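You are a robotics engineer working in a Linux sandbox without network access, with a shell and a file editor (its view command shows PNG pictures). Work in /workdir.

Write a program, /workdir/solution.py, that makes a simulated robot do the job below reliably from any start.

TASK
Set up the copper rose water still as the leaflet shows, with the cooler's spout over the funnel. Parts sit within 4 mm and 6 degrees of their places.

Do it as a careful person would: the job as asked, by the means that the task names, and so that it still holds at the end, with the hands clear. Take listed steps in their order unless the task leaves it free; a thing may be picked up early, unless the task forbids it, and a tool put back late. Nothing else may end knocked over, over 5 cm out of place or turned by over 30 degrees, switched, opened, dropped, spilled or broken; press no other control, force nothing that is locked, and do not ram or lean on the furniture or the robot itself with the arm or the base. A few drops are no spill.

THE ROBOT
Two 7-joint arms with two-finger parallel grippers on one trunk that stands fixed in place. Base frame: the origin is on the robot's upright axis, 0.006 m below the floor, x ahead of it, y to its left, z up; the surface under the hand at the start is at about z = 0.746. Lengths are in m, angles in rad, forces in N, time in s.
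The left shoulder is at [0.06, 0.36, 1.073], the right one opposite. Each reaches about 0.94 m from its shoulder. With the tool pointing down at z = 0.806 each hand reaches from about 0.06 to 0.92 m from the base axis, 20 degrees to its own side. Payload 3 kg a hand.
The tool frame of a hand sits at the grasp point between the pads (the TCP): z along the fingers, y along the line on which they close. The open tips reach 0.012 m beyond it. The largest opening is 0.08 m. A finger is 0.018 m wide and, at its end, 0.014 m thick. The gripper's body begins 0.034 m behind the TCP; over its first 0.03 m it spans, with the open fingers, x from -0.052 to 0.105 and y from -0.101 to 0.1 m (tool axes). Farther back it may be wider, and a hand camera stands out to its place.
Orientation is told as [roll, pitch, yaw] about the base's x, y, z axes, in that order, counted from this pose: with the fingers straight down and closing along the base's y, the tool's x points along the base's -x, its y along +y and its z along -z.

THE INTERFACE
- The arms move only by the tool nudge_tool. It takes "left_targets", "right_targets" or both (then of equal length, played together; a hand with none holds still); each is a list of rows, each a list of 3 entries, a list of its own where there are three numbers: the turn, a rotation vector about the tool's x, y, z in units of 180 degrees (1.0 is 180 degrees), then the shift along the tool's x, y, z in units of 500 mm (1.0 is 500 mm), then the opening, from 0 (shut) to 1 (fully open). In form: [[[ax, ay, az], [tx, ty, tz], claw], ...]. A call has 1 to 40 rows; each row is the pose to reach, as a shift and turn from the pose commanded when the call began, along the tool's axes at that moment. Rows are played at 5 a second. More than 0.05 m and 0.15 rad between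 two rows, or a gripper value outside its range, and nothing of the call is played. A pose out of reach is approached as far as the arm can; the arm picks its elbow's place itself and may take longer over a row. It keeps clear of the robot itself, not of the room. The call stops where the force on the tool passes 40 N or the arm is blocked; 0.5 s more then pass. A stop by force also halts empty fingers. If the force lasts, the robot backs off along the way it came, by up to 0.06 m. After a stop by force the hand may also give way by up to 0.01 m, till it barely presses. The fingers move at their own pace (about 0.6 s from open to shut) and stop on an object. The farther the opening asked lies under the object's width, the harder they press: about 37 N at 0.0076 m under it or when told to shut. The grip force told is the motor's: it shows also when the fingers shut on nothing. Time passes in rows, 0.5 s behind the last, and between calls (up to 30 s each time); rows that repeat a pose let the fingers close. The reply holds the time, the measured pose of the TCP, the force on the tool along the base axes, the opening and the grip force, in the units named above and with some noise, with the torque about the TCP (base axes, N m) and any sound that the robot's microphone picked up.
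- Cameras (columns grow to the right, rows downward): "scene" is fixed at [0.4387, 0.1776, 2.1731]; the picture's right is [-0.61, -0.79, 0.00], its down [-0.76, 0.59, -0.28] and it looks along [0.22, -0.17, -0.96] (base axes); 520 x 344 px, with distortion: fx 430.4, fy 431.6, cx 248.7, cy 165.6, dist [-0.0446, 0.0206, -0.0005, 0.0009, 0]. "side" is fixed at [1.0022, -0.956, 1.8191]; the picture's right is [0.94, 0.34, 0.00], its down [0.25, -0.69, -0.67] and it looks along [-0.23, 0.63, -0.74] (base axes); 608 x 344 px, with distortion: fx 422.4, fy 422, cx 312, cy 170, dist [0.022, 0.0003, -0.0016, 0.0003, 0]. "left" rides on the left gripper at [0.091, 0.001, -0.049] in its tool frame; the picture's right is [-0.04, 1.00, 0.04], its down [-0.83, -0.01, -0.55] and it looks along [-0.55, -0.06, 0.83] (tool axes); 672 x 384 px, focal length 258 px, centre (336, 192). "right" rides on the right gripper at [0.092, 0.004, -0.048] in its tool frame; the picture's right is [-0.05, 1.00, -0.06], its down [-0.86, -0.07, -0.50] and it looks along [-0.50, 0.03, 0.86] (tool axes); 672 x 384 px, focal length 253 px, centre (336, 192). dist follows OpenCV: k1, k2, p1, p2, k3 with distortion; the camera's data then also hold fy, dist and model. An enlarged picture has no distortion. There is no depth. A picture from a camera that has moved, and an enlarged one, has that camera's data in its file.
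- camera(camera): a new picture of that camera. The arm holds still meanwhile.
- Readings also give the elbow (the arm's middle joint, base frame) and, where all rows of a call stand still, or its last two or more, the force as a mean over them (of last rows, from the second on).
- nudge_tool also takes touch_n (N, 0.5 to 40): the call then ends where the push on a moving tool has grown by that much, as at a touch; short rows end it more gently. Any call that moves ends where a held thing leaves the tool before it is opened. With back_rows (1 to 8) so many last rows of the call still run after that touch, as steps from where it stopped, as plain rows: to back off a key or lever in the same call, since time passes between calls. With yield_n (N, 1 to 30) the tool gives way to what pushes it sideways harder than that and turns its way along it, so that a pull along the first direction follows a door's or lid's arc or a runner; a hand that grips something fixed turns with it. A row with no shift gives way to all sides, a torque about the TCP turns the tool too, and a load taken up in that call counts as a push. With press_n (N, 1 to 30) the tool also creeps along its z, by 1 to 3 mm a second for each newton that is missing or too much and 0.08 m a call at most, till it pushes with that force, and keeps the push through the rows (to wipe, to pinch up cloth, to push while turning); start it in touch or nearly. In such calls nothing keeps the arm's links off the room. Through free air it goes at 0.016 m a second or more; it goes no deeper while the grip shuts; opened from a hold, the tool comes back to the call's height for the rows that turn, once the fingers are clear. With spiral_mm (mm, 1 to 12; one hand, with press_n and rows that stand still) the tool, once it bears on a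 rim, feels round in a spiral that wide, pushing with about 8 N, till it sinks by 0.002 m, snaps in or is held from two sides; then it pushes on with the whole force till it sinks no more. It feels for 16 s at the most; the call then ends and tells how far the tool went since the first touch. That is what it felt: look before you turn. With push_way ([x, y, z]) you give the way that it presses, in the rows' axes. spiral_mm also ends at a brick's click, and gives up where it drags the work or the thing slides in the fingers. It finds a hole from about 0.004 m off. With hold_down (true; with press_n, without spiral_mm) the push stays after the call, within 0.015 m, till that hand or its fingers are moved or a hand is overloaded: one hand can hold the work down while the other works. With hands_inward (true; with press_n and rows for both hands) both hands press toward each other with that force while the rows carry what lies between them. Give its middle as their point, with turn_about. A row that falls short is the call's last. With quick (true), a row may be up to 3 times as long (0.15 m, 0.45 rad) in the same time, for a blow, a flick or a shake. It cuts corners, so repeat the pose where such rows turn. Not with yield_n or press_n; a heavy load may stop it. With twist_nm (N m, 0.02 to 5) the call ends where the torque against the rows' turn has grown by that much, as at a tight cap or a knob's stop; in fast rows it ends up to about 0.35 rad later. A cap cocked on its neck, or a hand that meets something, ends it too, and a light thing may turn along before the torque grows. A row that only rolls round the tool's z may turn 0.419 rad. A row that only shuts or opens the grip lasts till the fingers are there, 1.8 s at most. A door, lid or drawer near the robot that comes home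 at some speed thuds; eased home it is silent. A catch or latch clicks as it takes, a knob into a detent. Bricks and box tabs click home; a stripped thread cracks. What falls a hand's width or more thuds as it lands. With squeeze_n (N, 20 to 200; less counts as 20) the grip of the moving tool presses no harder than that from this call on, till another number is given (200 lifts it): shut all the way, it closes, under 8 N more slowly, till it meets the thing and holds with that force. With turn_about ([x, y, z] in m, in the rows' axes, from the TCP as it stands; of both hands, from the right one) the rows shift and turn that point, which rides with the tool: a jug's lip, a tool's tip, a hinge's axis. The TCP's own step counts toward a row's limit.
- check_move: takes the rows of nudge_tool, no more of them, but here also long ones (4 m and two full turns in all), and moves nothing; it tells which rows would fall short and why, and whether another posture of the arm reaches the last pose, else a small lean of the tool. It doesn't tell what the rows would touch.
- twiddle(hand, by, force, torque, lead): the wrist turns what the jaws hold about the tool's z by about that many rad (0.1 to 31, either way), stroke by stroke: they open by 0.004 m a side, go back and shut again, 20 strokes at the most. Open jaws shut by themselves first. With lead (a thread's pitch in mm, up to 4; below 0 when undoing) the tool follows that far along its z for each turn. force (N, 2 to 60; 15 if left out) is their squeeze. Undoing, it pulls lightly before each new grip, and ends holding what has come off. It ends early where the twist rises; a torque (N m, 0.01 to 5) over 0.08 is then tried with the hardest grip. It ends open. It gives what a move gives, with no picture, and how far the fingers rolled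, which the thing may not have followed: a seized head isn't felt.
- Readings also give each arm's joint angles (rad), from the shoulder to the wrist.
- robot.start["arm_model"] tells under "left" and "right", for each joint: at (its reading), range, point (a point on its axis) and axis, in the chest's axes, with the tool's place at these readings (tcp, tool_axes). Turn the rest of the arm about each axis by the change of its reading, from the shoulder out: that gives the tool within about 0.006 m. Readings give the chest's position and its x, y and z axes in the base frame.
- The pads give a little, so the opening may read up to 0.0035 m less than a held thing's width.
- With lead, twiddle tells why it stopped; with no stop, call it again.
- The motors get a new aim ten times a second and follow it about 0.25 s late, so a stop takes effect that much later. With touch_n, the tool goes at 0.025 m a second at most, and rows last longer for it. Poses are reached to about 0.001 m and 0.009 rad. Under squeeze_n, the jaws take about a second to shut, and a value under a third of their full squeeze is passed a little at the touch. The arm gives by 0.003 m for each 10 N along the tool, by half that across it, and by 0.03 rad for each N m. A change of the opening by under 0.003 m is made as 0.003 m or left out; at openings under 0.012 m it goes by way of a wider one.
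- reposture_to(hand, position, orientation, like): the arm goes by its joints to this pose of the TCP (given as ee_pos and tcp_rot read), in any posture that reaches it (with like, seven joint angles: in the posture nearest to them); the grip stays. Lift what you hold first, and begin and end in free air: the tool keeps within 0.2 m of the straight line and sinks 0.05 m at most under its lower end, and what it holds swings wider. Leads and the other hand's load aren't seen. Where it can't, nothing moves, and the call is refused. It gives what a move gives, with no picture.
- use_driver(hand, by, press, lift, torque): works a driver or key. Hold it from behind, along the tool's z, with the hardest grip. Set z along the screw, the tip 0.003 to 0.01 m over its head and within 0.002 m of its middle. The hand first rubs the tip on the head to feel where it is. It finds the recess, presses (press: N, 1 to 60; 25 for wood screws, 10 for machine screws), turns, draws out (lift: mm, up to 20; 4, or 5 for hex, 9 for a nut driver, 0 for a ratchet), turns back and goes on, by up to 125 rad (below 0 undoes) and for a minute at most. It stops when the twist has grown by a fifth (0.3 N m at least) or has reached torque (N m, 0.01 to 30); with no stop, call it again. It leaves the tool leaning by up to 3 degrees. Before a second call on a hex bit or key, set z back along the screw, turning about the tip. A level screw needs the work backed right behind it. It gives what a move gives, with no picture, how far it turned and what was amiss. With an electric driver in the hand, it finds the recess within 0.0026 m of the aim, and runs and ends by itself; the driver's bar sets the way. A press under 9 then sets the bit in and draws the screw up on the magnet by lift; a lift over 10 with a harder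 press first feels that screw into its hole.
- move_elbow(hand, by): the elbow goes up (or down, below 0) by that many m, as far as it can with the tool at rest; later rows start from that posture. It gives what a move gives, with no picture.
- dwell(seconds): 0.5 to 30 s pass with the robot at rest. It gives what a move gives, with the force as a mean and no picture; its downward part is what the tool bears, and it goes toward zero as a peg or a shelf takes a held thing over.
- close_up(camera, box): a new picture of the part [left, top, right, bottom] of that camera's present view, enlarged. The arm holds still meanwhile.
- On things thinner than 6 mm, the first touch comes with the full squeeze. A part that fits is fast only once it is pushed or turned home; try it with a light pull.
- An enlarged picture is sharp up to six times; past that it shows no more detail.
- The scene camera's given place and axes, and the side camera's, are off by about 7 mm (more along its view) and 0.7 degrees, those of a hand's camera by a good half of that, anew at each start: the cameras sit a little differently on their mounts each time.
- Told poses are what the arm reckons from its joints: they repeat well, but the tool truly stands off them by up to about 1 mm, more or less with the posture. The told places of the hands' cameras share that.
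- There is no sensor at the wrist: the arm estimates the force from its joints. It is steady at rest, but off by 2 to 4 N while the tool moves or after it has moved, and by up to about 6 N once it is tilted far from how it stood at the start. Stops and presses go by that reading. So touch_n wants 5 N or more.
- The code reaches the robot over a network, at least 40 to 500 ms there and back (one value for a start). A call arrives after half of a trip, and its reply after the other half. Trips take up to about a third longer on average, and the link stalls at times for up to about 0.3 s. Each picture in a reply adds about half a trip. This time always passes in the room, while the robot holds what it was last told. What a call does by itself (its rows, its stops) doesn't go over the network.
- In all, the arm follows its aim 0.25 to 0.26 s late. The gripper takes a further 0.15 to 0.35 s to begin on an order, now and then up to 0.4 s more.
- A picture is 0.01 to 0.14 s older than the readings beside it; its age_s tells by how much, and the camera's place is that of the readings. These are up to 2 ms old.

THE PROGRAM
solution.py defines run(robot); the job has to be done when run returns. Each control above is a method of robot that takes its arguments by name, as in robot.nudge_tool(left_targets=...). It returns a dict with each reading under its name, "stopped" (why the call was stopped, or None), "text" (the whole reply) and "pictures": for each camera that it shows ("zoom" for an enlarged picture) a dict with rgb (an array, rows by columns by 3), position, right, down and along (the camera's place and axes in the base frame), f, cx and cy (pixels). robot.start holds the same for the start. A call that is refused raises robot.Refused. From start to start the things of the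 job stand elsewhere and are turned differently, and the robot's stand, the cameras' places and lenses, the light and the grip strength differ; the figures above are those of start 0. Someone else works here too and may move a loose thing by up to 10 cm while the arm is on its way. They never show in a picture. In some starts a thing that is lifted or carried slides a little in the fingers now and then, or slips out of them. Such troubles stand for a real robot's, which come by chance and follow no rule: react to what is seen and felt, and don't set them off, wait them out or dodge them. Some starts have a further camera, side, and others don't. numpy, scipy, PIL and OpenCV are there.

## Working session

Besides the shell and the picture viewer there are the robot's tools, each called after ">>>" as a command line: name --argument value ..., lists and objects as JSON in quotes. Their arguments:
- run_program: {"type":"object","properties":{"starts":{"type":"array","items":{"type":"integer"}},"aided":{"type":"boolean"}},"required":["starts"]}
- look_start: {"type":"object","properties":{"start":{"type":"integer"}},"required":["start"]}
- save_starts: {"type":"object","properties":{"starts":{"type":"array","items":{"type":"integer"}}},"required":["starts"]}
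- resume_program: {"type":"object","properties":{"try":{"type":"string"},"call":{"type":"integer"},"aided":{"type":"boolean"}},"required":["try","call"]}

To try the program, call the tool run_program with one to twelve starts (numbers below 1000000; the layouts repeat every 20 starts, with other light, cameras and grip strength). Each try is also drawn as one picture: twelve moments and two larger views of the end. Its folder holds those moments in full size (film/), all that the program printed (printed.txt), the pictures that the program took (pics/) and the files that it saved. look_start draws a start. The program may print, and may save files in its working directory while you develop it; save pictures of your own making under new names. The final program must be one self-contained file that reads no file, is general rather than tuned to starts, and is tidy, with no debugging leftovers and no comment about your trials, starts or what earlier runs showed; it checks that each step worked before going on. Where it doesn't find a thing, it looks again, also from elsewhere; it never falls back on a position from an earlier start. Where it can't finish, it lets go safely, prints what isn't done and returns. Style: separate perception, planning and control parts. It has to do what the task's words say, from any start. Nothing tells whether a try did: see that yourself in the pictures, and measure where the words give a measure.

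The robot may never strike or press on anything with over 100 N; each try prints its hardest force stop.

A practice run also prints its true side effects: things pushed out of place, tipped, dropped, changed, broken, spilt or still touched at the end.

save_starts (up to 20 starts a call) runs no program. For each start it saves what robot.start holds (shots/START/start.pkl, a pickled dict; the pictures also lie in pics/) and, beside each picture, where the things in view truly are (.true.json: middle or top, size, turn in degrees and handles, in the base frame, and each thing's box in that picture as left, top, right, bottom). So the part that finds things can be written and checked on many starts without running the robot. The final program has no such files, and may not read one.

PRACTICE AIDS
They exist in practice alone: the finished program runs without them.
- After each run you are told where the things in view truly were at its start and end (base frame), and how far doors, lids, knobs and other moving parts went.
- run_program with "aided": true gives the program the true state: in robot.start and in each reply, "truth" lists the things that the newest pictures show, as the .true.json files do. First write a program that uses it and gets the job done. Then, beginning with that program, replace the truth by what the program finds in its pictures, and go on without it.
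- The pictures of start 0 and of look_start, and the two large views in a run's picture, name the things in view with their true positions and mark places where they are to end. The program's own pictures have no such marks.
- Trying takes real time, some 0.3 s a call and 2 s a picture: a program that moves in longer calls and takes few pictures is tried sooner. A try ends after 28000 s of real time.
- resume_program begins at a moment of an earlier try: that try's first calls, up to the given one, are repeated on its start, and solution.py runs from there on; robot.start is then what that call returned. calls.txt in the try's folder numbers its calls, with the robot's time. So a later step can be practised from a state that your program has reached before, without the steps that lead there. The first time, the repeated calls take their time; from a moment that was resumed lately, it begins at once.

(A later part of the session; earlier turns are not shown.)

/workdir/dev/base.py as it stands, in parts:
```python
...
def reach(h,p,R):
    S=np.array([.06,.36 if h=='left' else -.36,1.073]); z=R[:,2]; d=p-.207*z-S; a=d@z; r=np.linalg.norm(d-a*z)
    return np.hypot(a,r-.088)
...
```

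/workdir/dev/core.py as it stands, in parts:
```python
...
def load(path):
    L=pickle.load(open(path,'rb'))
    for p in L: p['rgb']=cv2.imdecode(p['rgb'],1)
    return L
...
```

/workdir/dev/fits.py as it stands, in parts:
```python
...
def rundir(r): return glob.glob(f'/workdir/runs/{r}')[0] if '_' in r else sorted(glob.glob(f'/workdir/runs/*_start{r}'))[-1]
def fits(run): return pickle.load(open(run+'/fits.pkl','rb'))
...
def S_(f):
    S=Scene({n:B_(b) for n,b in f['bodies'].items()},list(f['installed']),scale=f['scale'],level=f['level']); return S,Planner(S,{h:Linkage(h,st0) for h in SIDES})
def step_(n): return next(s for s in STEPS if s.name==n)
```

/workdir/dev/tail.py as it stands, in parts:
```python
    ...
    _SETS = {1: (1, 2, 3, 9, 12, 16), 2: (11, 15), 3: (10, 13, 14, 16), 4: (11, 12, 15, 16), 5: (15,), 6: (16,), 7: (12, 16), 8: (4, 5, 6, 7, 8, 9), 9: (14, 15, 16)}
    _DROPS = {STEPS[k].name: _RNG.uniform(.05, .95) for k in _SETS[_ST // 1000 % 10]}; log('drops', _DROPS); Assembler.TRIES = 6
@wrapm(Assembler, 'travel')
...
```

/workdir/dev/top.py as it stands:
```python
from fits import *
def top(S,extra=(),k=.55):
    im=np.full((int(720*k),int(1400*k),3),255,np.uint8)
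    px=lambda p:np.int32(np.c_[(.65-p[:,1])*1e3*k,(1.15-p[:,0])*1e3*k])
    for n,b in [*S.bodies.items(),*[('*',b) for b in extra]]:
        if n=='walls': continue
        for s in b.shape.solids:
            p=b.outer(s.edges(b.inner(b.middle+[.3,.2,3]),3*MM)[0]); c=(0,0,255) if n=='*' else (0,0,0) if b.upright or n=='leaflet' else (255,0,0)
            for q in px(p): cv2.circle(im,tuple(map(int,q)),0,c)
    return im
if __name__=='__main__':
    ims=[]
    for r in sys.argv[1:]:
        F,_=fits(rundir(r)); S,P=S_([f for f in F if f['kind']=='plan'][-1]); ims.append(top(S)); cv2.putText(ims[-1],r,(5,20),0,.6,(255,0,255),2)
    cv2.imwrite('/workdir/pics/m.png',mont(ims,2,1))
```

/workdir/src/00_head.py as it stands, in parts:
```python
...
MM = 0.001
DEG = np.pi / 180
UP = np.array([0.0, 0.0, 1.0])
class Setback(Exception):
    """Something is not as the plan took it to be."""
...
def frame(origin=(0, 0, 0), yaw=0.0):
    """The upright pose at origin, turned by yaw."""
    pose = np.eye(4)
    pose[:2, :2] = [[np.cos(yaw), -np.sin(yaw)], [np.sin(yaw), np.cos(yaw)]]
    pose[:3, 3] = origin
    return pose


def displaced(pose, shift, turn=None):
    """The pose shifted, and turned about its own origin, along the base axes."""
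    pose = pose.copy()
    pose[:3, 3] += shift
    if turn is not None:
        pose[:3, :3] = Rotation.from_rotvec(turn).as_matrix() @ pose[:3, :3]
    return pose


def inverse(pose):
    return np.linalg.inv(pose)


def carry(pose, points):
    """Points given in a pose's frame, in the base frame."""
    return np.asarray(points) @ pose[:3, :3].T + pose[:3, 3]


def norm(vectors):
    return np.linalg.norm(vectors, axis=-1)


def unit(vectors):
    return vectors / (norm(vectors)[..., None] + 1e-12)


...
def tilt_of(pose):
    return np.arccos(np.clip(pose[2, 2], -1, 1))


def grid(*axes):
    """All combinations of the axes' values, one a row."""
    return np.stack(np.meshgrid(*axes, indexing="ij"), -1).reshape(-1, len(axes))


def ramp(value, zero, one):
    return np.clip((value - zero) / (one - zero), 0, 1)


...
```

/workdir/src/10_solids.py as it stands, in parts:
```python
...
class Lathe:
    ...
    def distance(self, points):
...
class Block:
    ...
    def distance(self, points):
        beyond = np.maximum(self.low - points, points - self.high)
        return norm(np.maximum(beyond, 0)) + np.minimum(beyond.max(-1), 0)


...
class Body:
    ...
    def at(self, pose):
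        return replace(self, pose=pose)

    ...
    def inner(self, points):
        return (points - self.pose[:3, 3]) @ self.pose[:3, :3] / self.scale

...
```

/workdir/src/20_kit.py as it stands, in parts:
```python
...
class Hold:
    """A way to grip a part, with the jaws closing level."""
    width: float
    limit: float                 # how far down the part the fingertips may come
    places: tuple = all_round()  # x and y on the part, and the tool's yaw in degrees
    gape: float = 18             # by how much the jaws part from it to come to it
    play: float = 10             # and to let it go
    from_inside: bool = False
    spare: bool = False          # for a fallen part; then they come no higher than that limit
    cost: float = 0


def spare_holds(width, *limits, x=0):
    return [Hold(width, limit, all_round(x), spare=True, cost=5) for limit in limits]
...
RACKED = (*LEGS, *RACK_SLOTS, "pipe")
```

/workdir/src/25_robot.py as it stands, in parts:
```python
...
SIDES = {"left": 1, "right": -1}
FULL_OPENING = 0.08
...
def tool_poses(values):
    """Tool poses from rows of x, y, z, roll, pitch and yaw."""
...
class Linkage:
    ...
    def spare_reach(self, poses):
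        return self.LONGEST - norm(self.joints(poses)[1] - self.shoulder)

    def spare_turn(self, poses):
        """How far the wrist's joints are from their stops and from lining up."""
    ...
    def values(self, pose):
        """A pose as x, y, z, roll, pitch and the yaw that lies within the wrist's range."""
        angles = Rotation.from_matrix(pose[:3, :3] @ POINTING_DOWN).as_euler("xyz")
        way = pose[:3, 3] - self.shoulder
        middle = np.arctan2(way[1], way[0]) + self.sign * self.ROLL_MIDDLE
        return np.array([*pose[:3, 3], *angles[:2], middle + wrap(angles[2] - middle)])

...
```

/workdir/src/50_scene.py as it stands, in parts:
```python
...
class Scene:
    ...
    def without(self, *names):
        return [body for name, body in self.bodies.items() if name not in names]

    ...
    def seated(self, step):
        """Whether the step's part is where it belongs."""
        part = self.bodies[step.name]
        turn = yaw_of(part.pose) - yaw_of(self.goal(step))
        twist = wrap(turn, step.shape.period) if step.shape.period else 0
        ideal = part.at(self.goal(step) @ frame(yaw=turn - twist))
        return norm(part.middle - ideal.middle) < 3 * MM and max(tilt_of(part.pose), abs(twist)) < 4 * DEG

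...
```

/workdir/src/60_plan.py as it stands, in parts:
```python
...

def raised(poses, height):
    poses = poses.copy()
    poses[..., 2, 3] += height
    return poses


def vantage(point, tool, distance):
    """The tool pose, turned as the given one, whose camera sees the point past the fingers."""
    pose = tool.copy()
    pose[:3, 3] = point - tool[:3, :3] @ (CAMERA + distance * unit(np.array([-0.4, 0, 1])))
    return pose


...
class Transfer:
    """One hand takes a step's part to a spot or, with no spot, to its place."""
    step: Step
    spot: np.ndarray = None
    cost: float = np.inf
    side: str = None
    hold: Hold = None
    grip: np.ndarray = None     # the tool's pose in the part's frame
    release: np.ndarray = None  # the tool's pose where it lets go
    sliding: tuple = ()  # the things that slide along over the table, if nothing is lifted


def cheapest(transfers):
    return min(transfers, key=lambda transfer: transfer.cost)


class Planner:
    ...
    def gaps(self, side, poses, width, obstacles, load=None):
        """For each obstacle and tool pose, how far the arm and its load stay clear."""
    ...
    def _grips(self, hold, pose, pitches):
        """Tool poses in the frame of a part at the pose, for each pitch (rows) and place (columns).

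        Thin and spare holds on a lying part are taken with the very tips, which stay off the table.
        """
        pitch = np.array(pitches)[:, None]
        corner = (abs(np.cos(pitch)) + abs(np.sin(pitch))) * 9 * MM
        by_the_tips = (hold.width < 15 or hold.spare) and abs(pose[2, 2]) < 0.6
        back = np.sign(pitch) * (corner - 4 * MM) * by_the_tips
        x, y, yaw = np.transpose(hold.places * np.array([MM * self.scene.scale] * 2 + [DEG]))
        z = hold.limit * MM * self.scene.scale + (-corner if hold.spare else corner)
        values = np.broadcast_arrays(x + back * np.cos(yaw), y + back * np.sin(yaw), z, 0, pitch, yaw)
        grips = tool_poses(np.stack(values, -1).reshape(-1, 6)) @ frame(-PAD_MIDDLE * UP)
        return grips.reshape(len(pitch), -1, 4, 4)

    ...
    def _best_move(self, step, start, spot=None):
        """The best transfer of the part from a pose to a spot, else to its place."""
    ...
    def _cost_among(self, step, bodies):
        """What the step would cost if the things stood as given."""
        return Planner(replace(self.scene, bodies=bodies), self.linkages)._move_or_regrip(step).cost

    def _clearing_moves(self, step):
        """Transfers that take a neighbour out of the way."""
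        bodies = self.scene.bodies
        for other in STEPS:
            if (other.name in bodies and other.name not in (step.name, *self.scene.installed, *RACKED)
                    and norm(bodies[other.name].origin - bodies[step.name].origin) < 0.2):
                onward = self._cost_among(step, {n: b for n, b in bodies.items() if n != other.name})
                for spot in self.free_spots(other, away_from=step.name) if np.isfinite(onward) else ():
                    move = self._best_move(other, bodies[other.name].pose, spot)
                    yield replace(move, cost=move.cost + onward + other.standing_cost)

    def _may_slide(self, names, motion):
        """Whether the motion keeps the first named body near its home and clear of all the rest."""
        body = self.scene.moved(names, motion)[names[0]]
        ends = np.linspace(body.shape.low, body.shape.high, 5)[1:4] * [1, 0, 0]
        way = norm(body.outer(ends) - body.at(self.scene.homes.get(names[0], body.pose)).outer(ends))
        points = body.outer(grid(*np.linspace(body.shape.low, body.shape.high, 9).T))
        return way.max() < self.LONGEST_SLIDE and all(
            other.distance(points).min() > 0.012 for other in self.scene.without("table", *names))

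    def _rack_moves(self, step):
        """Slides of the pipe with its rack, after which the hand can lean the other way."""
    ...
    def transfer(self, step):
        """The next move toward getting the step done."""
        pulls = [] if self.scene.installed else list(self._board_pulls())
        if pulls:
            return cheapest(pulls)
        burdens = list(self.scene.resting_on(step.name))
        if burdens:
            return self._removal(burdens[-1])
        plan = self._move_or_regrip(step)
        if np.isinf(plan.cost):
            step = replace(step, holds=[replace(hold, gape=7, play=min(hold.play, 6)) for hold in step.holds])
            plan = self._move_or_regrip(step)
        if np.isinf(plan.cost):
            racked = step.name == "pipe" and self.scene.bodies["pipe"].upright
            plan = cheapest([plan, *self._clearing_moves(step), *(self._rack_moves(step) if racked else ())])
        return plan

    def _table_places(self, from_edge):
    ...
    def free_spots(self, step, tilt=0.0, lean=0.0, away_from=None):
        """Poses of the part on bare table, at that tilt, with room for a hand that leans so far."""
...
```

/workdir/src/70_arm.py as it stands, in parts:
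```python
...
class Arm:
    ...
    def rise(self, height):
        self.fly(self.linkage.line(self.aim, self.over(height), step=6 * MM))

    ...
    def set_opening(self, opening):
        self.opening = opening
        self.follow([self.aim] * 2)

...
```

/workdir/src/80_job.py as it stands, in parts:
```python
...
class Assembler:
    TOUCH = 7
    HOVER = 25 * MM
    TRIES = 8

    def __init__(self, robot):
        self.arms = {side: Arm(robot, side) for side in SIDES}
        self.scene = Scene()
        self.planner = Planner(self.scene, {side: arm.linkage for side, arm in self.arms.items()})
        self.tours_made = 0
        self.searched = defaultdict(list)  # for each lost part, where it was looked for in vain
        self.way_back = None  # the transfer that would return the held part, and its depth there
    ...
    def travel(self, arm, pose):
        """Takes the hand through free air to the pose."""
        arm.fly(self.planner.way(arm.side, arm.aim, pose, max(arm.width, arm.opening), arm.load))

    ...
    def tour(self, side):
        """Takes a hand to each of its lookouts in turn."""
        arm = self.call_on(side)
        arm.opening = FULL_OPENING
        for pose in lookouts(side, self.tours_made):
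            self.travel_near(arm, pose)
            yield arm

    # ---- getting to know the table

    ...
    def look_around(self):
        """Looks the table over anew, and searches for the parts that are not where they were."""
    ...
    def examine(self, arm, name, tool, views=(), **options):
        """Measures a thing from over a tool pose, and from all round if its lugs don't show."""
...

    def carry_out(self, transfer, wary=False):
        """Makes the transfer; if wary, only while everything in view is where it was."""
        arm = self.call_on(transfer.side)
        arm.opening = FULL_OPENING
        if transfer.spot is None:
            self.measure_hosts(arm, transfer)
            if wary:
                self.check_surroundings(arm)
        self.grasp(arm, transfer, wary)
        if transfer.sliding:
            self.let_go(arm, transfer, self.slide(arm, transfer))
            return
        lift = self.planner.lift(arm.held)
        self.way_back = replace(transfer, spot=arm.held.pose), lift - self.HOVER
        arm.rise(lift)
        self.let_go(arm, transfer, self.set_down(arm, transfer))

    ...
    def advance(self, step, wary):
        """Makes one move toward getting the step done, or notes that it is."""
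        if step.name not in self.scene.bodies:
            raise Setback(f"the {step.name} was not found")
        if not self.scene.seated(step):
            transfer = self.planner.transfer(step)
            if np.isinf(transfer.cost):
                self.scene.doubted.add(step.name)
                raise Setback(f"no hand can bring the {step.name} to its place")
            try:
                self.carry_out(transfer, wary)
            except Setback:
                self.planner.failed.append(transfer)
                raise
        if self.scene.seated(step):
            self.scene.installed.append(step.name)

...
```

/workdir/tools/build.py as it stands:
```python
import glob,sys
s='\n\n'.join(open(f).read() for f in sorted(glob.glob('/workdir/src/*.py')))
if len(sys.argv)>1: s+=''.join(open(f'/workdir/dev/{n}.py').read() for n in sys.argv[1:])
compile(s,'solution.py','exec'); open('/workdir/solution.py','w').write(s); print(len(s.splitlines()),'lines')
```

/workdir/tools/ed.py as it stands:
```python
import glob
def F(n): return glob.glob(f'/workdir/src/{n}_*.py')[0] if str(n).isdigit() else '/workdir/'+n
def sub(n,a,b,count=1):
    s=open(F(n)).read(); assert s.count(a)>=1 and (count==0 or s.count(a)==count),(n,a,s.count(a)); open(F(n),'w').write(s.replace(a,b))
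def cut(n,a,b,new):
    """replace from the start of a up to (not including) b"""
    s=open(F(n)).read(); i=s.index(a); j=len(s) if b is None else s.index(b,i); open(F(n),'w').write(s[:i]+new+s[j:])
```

```bash
cd /workdir && cp -r src src_027 && PYTHONPATH=tools python - <<'EOF'
from ed import *
sub('00','''    pose[:3, 3] += shift
    if turn''','''    pose[..., :3, 3] += shift
    if turn''')
cut('60','def raised(','def vantage','''def raised(poses, height):
    return displaced(poses, height * UP)


''')
sub('20','''    cost: float = 0


def spare_holds''','''    short: float = 0             # by how much leaning fingers stay short of the place
    cost: float = 0


def spare_holds''')
sub('60','''        back = np.sign(pitch) * (corner - 4 * MM) * by_the_tips
''','''        back = np.sign(pitch) * ((corner - 4 * MM) * by_the_tips + hold.short * MM)
''')
sub('60','''    hold: Hold = None
    grip''','''    hold: Hold = None           # with none, the shut fingers push the part
    grip''')
sub('60','''    def _may_slide(self''','''    def _free_to_shift(self, name, shift):
        """Whether a part stays on the table over the shift, and comes near nothing."""
        part = self.scene.bodies[name]
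        points = part.filling + np.linspace(0, shift, 6)[:, None]
        room = np.min([body.distance(points).min(1) for body in self.scene.without("table", name)], 0)
        return (room.min() > min(room[0] - MM, 5 * MM)
                and self.scene.bodies["table"].inner(part.middle + shift)[0] > 0.07)

    def _fetches(self, step):
        """Slides toward a shoulder of a part that only the very fingertips reach."""
        part, hold = self.scene.bodies[step.name], step.holds[0]
        inward = unit(min((linkage.shoulder - part.origin for linkage in self.linkages.values()), key=norm))
        shifts = [carry(frame(yaw=yaw * DEG), 0.04 * inward * (1 - UP)) for yaw in (0, -25, 25, -50, 50)]
        for shift in [shift for shift in shifts if self._free_to_shift(step.name, shift)][:1]:
            for short, lower in grid(np.arange(6, 12 + 0.35 * hold.width, 2), [3, 6]):
                far = replace(step, holds=[replace(hold, limit=hold.limit - lower, short=short)])
                move = self._best_move(far, part.pose, displaced(part.pose, shift))
                yield replace(move, cost=move.cost + short - lower, sliding=(step.name,))

    def _best_push(self, step, shift):
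        """The best way for the shut fingers to push the part by the shift."""
        part = self.scene.bodies[step.name]
        tools = tool_poses(grid([0], [0], part.bottom + np.arange(16, 45, 7) * MM, [0], [0, -0.3, -0.7],
                                np.arange(0, 360, 30) * DEG))
        track = frame(part.middle * (1 - UP), np.arctan2(shift[1], shift[0]))
        along, across, height = carry(inverse(track), part.filling).T
        met = (abs(across) < 0.01) & (height > tools[:, 2, 3:] - 8 * MM)
        tools[:, :3, 3] += track[:3, 3] + (np.where(met, along, 0).min(1)[:, None] - 0.021) * unit(shift)
        tools, pushes = tools[met.any(1)], [Transfer(step)]
        for side in SIDES:
            costs = self.costs(side, tools, 0, self.scene.without(), 0.05)
            for share in (0.25, 0.5, 0.75, 1):
                costs += self.costs(side, displaced(tools, share * shift), 0, self.scene.without(step.name), 0.05)
            pushes += [Transfer(step, displaced(part.pose, shift), cost / 3, side, None,
                                inverse(part.pose) @ tool) for cost, tool in zip(costs, tools)]
        return cheapest(pushes)

    def _pushes(self, step):
        """Pushes that bring a fallen part to where it can be gripped, rather not toward the table's edge."""
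        for yaw, length in grid(np.arange(0, 360, 20) * DEG, [0.03, 0.06, 0.1]):
            shift = carry(frame(yaw=yaw), (length, 0, 0))
            push = self._best_push(step, shift) if self._free_to_shift(step.name, shift) else Transfer(step)
            if np.isfinite(push.cost):
                onward = self._best_move(step, push.spot, push.spot).cost
                yield replace(push, cost=push.cost + onward + 5 * ramp(np.cos(yaw), 0, -1))

    def _may_slide(self''')
sub('60','''            racked = step.name == "pipe" and self.scene.bodies["pipe"].upright
            plan = cheapest([plan, *self._clearing_moves(step), *(self._rack_moves(step) if racked else ())])
        return plan
''','''            plan = cheapest([plan, *self._clearing_moves(step)])
        if np.isinf(plan.cost):
            fallen = tilt_of(self.scene.bodies[step.name].pose) > 20 * DEG
            slides = self._pushes if fallen else self._rack_moves if step.name == "pipe" else self._fetches
            plan = cheapest([plan, *slides(step)])
        return plan
''')
EOF
cat > dev/w5.py <<'EOF'
from fits import *
import time
for r in sys.argv[1:]:
    F,_=fits(rundir(r)); f=[f for f in F if f['kind']=='plan'][-1]; S,P=S_(f); st=step_(f['name'])
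    for k in range(5):
        t0=time.time(); T=P.transfer(st)
        if T.side is None or np.isinf(T.cost): print(r,st.name,'INF',f'{time.time()-t0:.0f}s'); break
        b=S.bodies[T.step.name]; print(r,T.step.name,T.side,T.hold and (T.hold.width,T.hold.limit,T.hold.short),round(T.cost,1),P.linkages[T.side].values(b.pose@T.grip)*[1,1,1,57,57,57],'' if T.spot is None else (T.spot[:3,3]-b.origin,round(tilt_of(T.spot)/DEG)),f'{time.time()-t0:.0f}s')
        if T.spot is None: break
        S.bodies[T.step.name]=b.at(T.spot)
EOF
cd dev && python w5.py 027_start45 026_start5012 027_start40 023_start3002; grep -E 'SETBACK|NOTE|==' ../runs/027_start45/log.txt | tail -22 | cut -c1-130
```

```text
027_start45 dome left None 24.5 [  0.73  -0.06   0.77  -0.   -17.1   29.85] (array([-0.05,  0.09,  0.  ]), 122) 6s
027_start45 dome left (64.8, 15, 0) 24.4 [ 0.66  0.07  0.76 -0.   49.76 70.63] (array([-0.02,  0.  , -0.02]), 72) 6s
027_start45 dome right (20, 51, 0) 3.5 [  0.62  -0.     0.77   0.    47.75 -89.54]  0s
026_start5012 phial INF 2s
027_start40 boiler left (58.4, np.float64(57.0), np.float64(26.0)) 30.1 [   0.95    0.27    0.82    0.19   41.76 -175.3 ] (array([-0.04,  0.  ,  0.  ]), 0) 0s
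027_start40 boiler left (58.4, 60, 0) 5.0 [   0.94    0.27    0.82    0.17   35.81 -185.27]  0s
023_start3002 boiler INF 0s
1138 SETBACK no hand can bring the dome to its place
1214   NOTE fallen #121 DOME q 0.00 [  0.    0.  760.4] tilt 0
1242   NOTE fallen #122 DOME q 0.82 [705.9 -11.3 754.1] tilt 122
1242 SETBACK no hand can bring the dome to its place
1328   NOTE fallen #126 DOME q 0.00 [  0.    0.  760.4] tilt 0
1358   NOTE fallen #127 DOME q 0.84 [705.9 -11.  754.2] tilt 122
1358 SETBACK no hand can bring the dome to its place
1444   NOTE fallen #130 DOME q 0.00 [  0.    0.  760.4] tilt 0
1473   NOTE fallen #131 DOME q 0.85 [705.9 -11.1 754.1] tilt 122
1473 SETBACK no hand can bring the dome to its place
1554   NOTE fallen #134 DOME q 0.00 [  0.    0.  760.4] tilt 0
1583   NOTE fallen #135 DOME q 0.84 [705.9 -11.1 753.8] tilt 122
1583 SETBACK no hand can bring the dome to its place
1672   NOTE fallen #138 DOME q 0.00 [  0.    0.  760.4] tilt 0
1706   NOTE fallen #139 DOME q 0.82 [706.  -11.1 753.9] tilt 122
1707 SETBACK no hand can bring the dome to its place
1797   NOTE fallen #143 DOME q 0.00 [  0.    0.  760.4] tilt 0
1831   NOTE fallen #144 DOME q 0.80 [705.9 -11.  754. ] tilt 122
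1832 SETBACK no hand can bring the dome to its place
1926   NOTE fallen #147 DOME q 0.00 [  0.    0.  760.4] tilt 0
1961   NOTE fallen #148 DOME q 0.79 [705.7 -11.  754.3] tilt 122
1962 SETBACK no hand can bring the dome to its place
```

```bash
cd /workdir/dev && cat > far2.py <<'EOF'
from fits import *
for r in ('027_start40','023_start3002'):
    F,_=fits(rundir(r)); f=[f for f in F if f['kind']=='plan'][-1]; S,P=S_(f); b=S.bodies['boiler']; L=P.linkages['left']; print(r,b.origin,S.scale)
    names=list(S.bodies)
    for short,lim in ((14,57),(14,54),(22,54),(22,51)):
      h=Hold(58.4,lim,short=short)
      for a in (36,42,48,54,60):
        T=b.pose@P._grips(h,b.pose,[a*DEG])[0]; s=L.spare_reach(T); i=s.argmax(); g=P.gaps('left',T[i:i+1],.0654*1,list(S.bodies.values()))[:len(names),0]; j=g.argmin()
        print('  ',short,lim,a,round(s[i]*1e3,1),round(L.spare_turn(T)[i],2),names[j],round(g[j]*1e3,1))
EOF
python far2.py; python - <<'EOF'
import pickle,numpy as np
s=pickle.load(open('/workdir/shots/0/start.pkl','rb')); print(np.round(s['arm_model']['left']['range'],3).tolist())
EOF
```

```text
027_start40 [0.98 0.27 0.75] 0.9981213730578096
   14 57 36 -15.4 0.25 boiler 3.8
   14 57 42 -8.6 0.11 coil -2.3
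   14 57 48 -5.1 -0.05 coil -20.4
   14 57 54 -4.8 -0.16 coil -31.5
   14 57 60 -5.4 -0.1 coil -29.5
   14 54 36 -16.0 0.25 boiler 3.4
   14 54 42 -9.3 0.11 coil -5.1
   14 54 48 -5.9 -0.03 coil -23.1
   14 54 54 -5.6 -0.13 coil -34.1
   14 54 60 -6.2 -0.1 coil -31.7
   22 54 36 -8.1 0.24 boiler 5.6
   22 54 42 -1.5 0.01 coil -3.3
   22 54 48 1.9 -0.16 coil -19.6
   22 54 54 1.9 -0.3 coil -32.4
   22 54 60 0.2 -0.17 coil -20.2
   22 51 36 -8.7 0.24 boiler 4.5
   22 51 42 -2.2 0.02 coil -6.1
   22 51 48 1.1 -0.16 coil -22.1
   22 51 54 1.1 -0.29 coil -34.1
   22 51 60 -0.5 -0.16 coil -23.1
023_start3002 [0.98 0.17 0.74] 0.9638882565327416
   14 57 36 -29.4 0.25 boiler 4.7
   14 57 42 -22.6 0.12 boiler 4.7
   14 57 48 -19.0 -0.02 boiler 4.7
   14 57 54 -18.7 -0.13 column 4.0
   14 57 60 -19.2 -0.35 boiler 4.8
   14 54 36 -29.9 0.25 boiler 4.4
   14 54 42 -23.3 0.11 boiler 4.1
   14 54 48 -19.8 -0.02 boiler 3.5
   14 54 54 -19.5 -0.14 column 2.1
   14 54 60 -20.0 -0.35 boiler 3.0
   22 54 36 -22.1 0.25 boiler 6.5
   22 54 42 -15.5 0.11 boiler 6.5
   22 54 48 -12.0 -0.03 boiler 6.3
   22 54 54 -11.9 -0.14 sieve plate 0.9
   22 54 60 -12.7 -0.34 column 2.0
   22 51 36 -22.7 0.24 boiler 5.5
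   22 51 42 -16.1 0.11 boiler 5.1
   22 51 48 -12.8 -0.03 boiler 4.5
   22 51 54 -12.7 -0.14 sieve plate -1.0
   22 51 60 -13.5 -0.33 column 0.5
[[-2.862, 2.862], [-1.728, 1.728], [-2.862, 2.862], [0.105, 3.037], [-2.862, 2.862], [-0.576, 3.124], [-3.648, 2.077]]
```

```bash
cd /workdir/dev && cat > p1.py <<'EOF'
from fits import *
F,_=fits(rundir('026_start5012')); f=[f for f in F if f['kind']=='plan'][-1]; S,P=S_(f); st=step_(f['name']); b=S.bodies[st.name]
print(b.middle, {n:round(o.distance(b.filling).min()*1e3) for n,o in S.bodies.items() if o.distance(b.filling).min()<.08})
for yaw in range(0,360,20):
    out=[]
    for l in (.03,.06,.1):
        sh=carry(frame(yaw=yaw*DEG),(l,0,0))
        if not P._free_to_shift(st.name,sh): continue
        p=P._best_push(st,sh); sp=displaced(b.pose,sh); out.append((l,round(p.cost,1),round(P._best_move(st,sp,sp).cost,1)))
    if out: print(yaw,*[f'{a}:{b}/{c}' for a,b,c in out])
EOF
python p1.py; python top.py 026_start5012
```

```text
[ 0.77 -0.39  0.75] {'table': 1, 'pipe rack': 11, 'cooler': 41, 'small parts rack': 43, 'coil': 74, 'pipe': 49, 'pillar': 66, 'phial': -12}
80 0.03:inf/inf
100 0.03:inf/inf
120 0.03:inf/inf
140 0.03:inf/inf
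160 0.03:inf/inf
180 0.03:inf/inf
200 0.03:inf/inf 0.06:inf/inf
220 0.03:inf/inf 0.06:inf/inf
240 0.03:inf/inf 0.06:inf/19.7
260 0.03:inf/inf 0.06:inf/14.9 0.1:inf/22.4
```

View /workdir/pics/m.png

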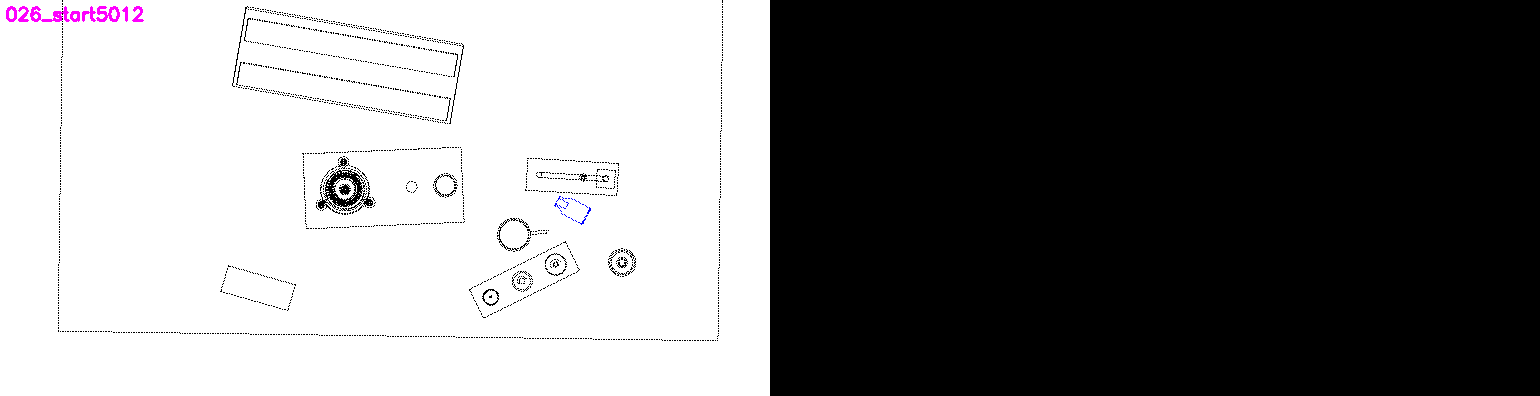

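```bash
cd /workdir && PYTHONPATH=tools python - <<'EOF'
from ed import *
cut('60','    def _clearing_moves','    def _free_to_shift','''    def _clearing_moves(self, step):
        """Transfers that take a neighbour away: rather one that alone is in the way, else a near one."""
        bodies = self.scene.bodies
        for other in self.scene.undone:
            if other.name not in bodies or other.name in (step.name, *RACKED):
                continue
            apart = norm(bodies[other.name].origin - bodies[step.name].origin)
            if apart < 0.2:
                onward = self._cost_among(step, {n: b for n, b in bodies.items() if n != other.name})
                for spot in self.free_spots(other, away_from=step.name):
                    move = self._best_move(other, bodies[other.name].pose, spot)
                    yield replace(move, cost=move.cost + min(onward, 100 + apart / MM) + other.standing_cost)

''')
sub('60','''            plan = cheapest([plan, *self._clearing_moves(step)])
        if np.isinf(plan.cost):
''','')
sub('60','''            plan = cheapest([plan, *slides(step)])''','''            plan = cheapest([plan, *self._clearing_moves(step), *slides(step)])''')
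sub('60','''                onward = self._best_move(step, push.spot, push.spot).cost
''','''                onward = self._best_move(step, push.spot, push.spot).cost + 5 * self.USUAL_COST
''')
sub('60','''        for side in SIDES:
            costs = self.costs(side, tools, 0, self.scene.without(), 0.05)
            for share in (0.25, 0.5, 0.75, 1):
                costs += self.costs(side, displaced(tools, share * shift), 0, self.scene.without(step.name), 0.05)
''','''        for side in SIDES:
            costs = self.costs(side, tools, 0, self.scene.without(), 0.05)
            for way in np.linspace(shift / 4, shift, 4):
                costs += self.costs(side, displaced(tools, way), 0, self.scene.without(step.name), 0.05)
''')
sub('60','''            pushes += [Transfer(step, displaced(part.pose, shift), cost / 3, side, None,
                                inverse(part.pose) @ tool) for cost, tool in zip(costs, tools)]
''','''            pushes += [Transfer(step, spot, cost / 3, side, None, inverse(part.pose) @ tool,
                                displaced(tool, shift)) for cost, tool in zip(costs, tools)]
''')
sub('60','''        tools, pushes = tools[met.any(1)], [Transfer(step)]''','''        tools, spot, pushes = tools[met.any(1)], displaced(part.pose, shift), [Transfer(step)]''')
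sub('80','''    def carry_out(self''','''    def push(self, arm, transfer):
        """Pushes a part toward its spot with the shut fingers, and finds where it rolled to."""
        name = transfer.step.name
        start = self.scene.bodies[name].pose @ transfer.grip
        self.examine(arm, name, start, tilt=0)
        arm.opening = 0.0
        self.travel(arm, raised(start, 0.05))
        if not arm.move(start, 5 * MM, touch_n=10):
            raise Setback(f"the hand met something on its way down to the {name}")
        arm.move(transfer.release, 2 * MM, touch_n=self.TOUCH)
        arm.move(displaced(arm.aim, 8 * MM * unit((start - transfer.release)[:3, 3])), touch_n=10)
        arm.rise(0.05)
        self.scene.bodies[name] = self.scene.bodies[name].at(transfer.spot)
        self.scene.doubted.add(name)
        self.look_around()

    def carry_out(self''')
sub('80','''        arm.opening = FULL_OPENING
        if transfer.spot is None:
            self.measure_hosts''','''        arm.opening = FULL_OPENING
        if transfer.hold is None:
            self.push(arm, transfer)
            return
        if transfer.spot is None:
            self.measure_hosts''')
sub('80','TRIES = 8','TRIES = 12')
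sub('dev/tail.py','Assembler.TRIES = 6','Assembler.TRIES = 9')
EOF
python tools/lint.py; cd dev && python w5.py 027_start45 026_start5012 027_start40 023_start3002
```

```text
long lines [] total 2259
027_start45 dome left None 44.5 [  0.73  -0.06   0.77  -0.   -17.1   29.85] (array([-0.05,  0.09,  0.  ]), 122) 5s
027_start45 dome left (64.8, 15, 0) 24.4 [ 0.66  0.07  0.76 -0.   49.76 70.63] (array([-0.02,  0.  , -0.02]), 72) 5s
027_start45 dome right (20, 51, 0) 3.5 [  0.62  -0.     0.77   0.    47.75 -89.54]  0s
026_start5012 coil right (20, 69, 0) 210.8 [  0.67  -0.48   0.81   0.     5.97 -29.85] (array([-0.02,  0.38,  0.  ]), 0) 12s
026_start5012 cooler right (61.4, 46, 0) 242.8 [ 0.72 -0.28  0.79 -0.   11.94  5.05] (array([-0.09,  0.31,  0.  ]), 0) 8s
026_start5012 phial right None 35.1 [  0.78  -0.34   0.76   0.     0.   179.07] (array([-0.01, -0.03,  0.  ]), 90) 2s
026_start5012 phial INF 12s
027_start40 boiler left (58.4, np.float64(57.0), np.float64(26.0)) 30.1 [   0.95    0.27    0.82    0.19   41.76 -175.3 ] (array([-0.04,  0.  ,  0.  ]), 0) 2s
027_start40 boiler left (58.4, 60, 0) 5.0 [   0.94    0.27    0.82    0.17   35.81 -185.27]  0s
023_start3002 boiler INF 0s
```

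```bash
cd /workdir && PYTHONPATH=tools python - <<'EOF'
from ed import *
sub('60','''            for short, lower in grid(np.arange(6, 12 + 0.35 * hold.width, 2), [3, 6]):
                far = replace(step, holds=[replace(hold, limit=hold.limit - lower, short=short)])
''','''            for short, lower in grid(np.arange(6, 12 + 0.3 * hold.width, 2), [3, 6]):
                width = np.sqrt(hold.width ** 2 - 4 * max(short - 12, 0) ** 2)
                far = replace(step, holds=[replace(hold, width=width, limit=hold.limit - lower, short=short)])
''')
sub('80','''        arm.opening = 0.0
        self.travel(arm, raised(start''','''        arm.set_opening(0.0)
        self.travel(arm, raised(start''')
sub('80','''        if self.scene.seated(step):
            self.scene.installed.append''','''        if step.name in self.scene.bodies and self.scene.seated(step):
            self.scene.installed.append''')
EOF
python tools/lint.py; python tools/build.py tail; grep -n "can't be placed" -B14 runs/027_start45/log.txt | sed -E 's/ q \[[^]]*\]//; s/ +/ /g' | cut -c1-150; nproc; free -g | head -2
```

```text
long lines [] total 2260
2364 lines
83- 255 mv c90 t231 l n8 [771.3 -9.7 820.2] [ -0.3 24. 159. ] F [ 1.1 -1.9 -0.8] w 79.8 
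84- 256 fit #10 board 2 q 0.83 d [-0.2 0.1 0. ] at [797.9 -69.7 744.9] tilt [0.2 0.2] yaw -90.9
85- 258 mv c93 t236 l n17 [725.3 82.7 875.4] [ 0. 24.1 -106.3] F [-0.8 -2.1 -1.3] w 79.8 
86- 260 mv c94 t240 l n16 [677.3 181.9 876.7] [ 0.2 24. -5.5] F [-0.1 -2.2 0.1] w 79.8 
87- 262 mv c95 t243 l n16 [639.9 256.7 876.5] [ 0. 24. 69.8] F [ 2. -0.3 -0.1] w 79.8 
88- 262 fit #11 first leg 1 q 0.91 d [0.3 0.2 2.6] at [616.1 190.7 780.9] tilt [0. 0.] yaw 80.0
89- 263 mv c97 t247 l n8 [616.8 192.2 863.5] [ 0. 24. 69.8] F [ 0.3 -0.4 -0.4] w 28.9 
90- 265 fit #12 first leg 1 q 0.94 d [-0.5 -0.6 0.1] at [615.6 190. 781.1] tilt [0. 0.] yaw 80.0
91- 266 mv c100 t250 l n13 {'touch_n': 10} [616.1 192. 813.7] [ 0. 24. 69.8] F [ 1.2 -1.8 0. ] w 28.9 
92- 266 fit #13 first leg 1 q 0.92 d [ 0.2 -0.3 -1.1] at [615.7 189.8 779.9] tilt [0. 0.] yaw 80.0
93- 267 mv c102 t252 l n4 {'touch_n': 10} [616.8 190.8 812.4] [ 0. 24. 69.8] F [ 1.6 -1.6 -0.9] w 28.9 
94- 269 mv c103 t254 l n5 [616.9 190.8 812.4] [-0.1 24. 69.8] F [ 1.9 -1.7 -1. ] w 10.6 
95- 271 mv c104 t257 l n12 [616.2 191.4 861.9] [ 0. 24. 69.8] F [ 1.5 -2. -1.1] w 6.5 
96- 272 load #14 q 0.87 rot [-3.2 1.1 -0. ] foot [ -0.9 -4. -17.6] tilt [1.2 3.1] NOTE first leg slid
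97: 272 SETBACK the first leg can't be placed as it is held
2
               total        used        free      shared  buff/cache   available
Mem:               3           0           3           0           0           3
```

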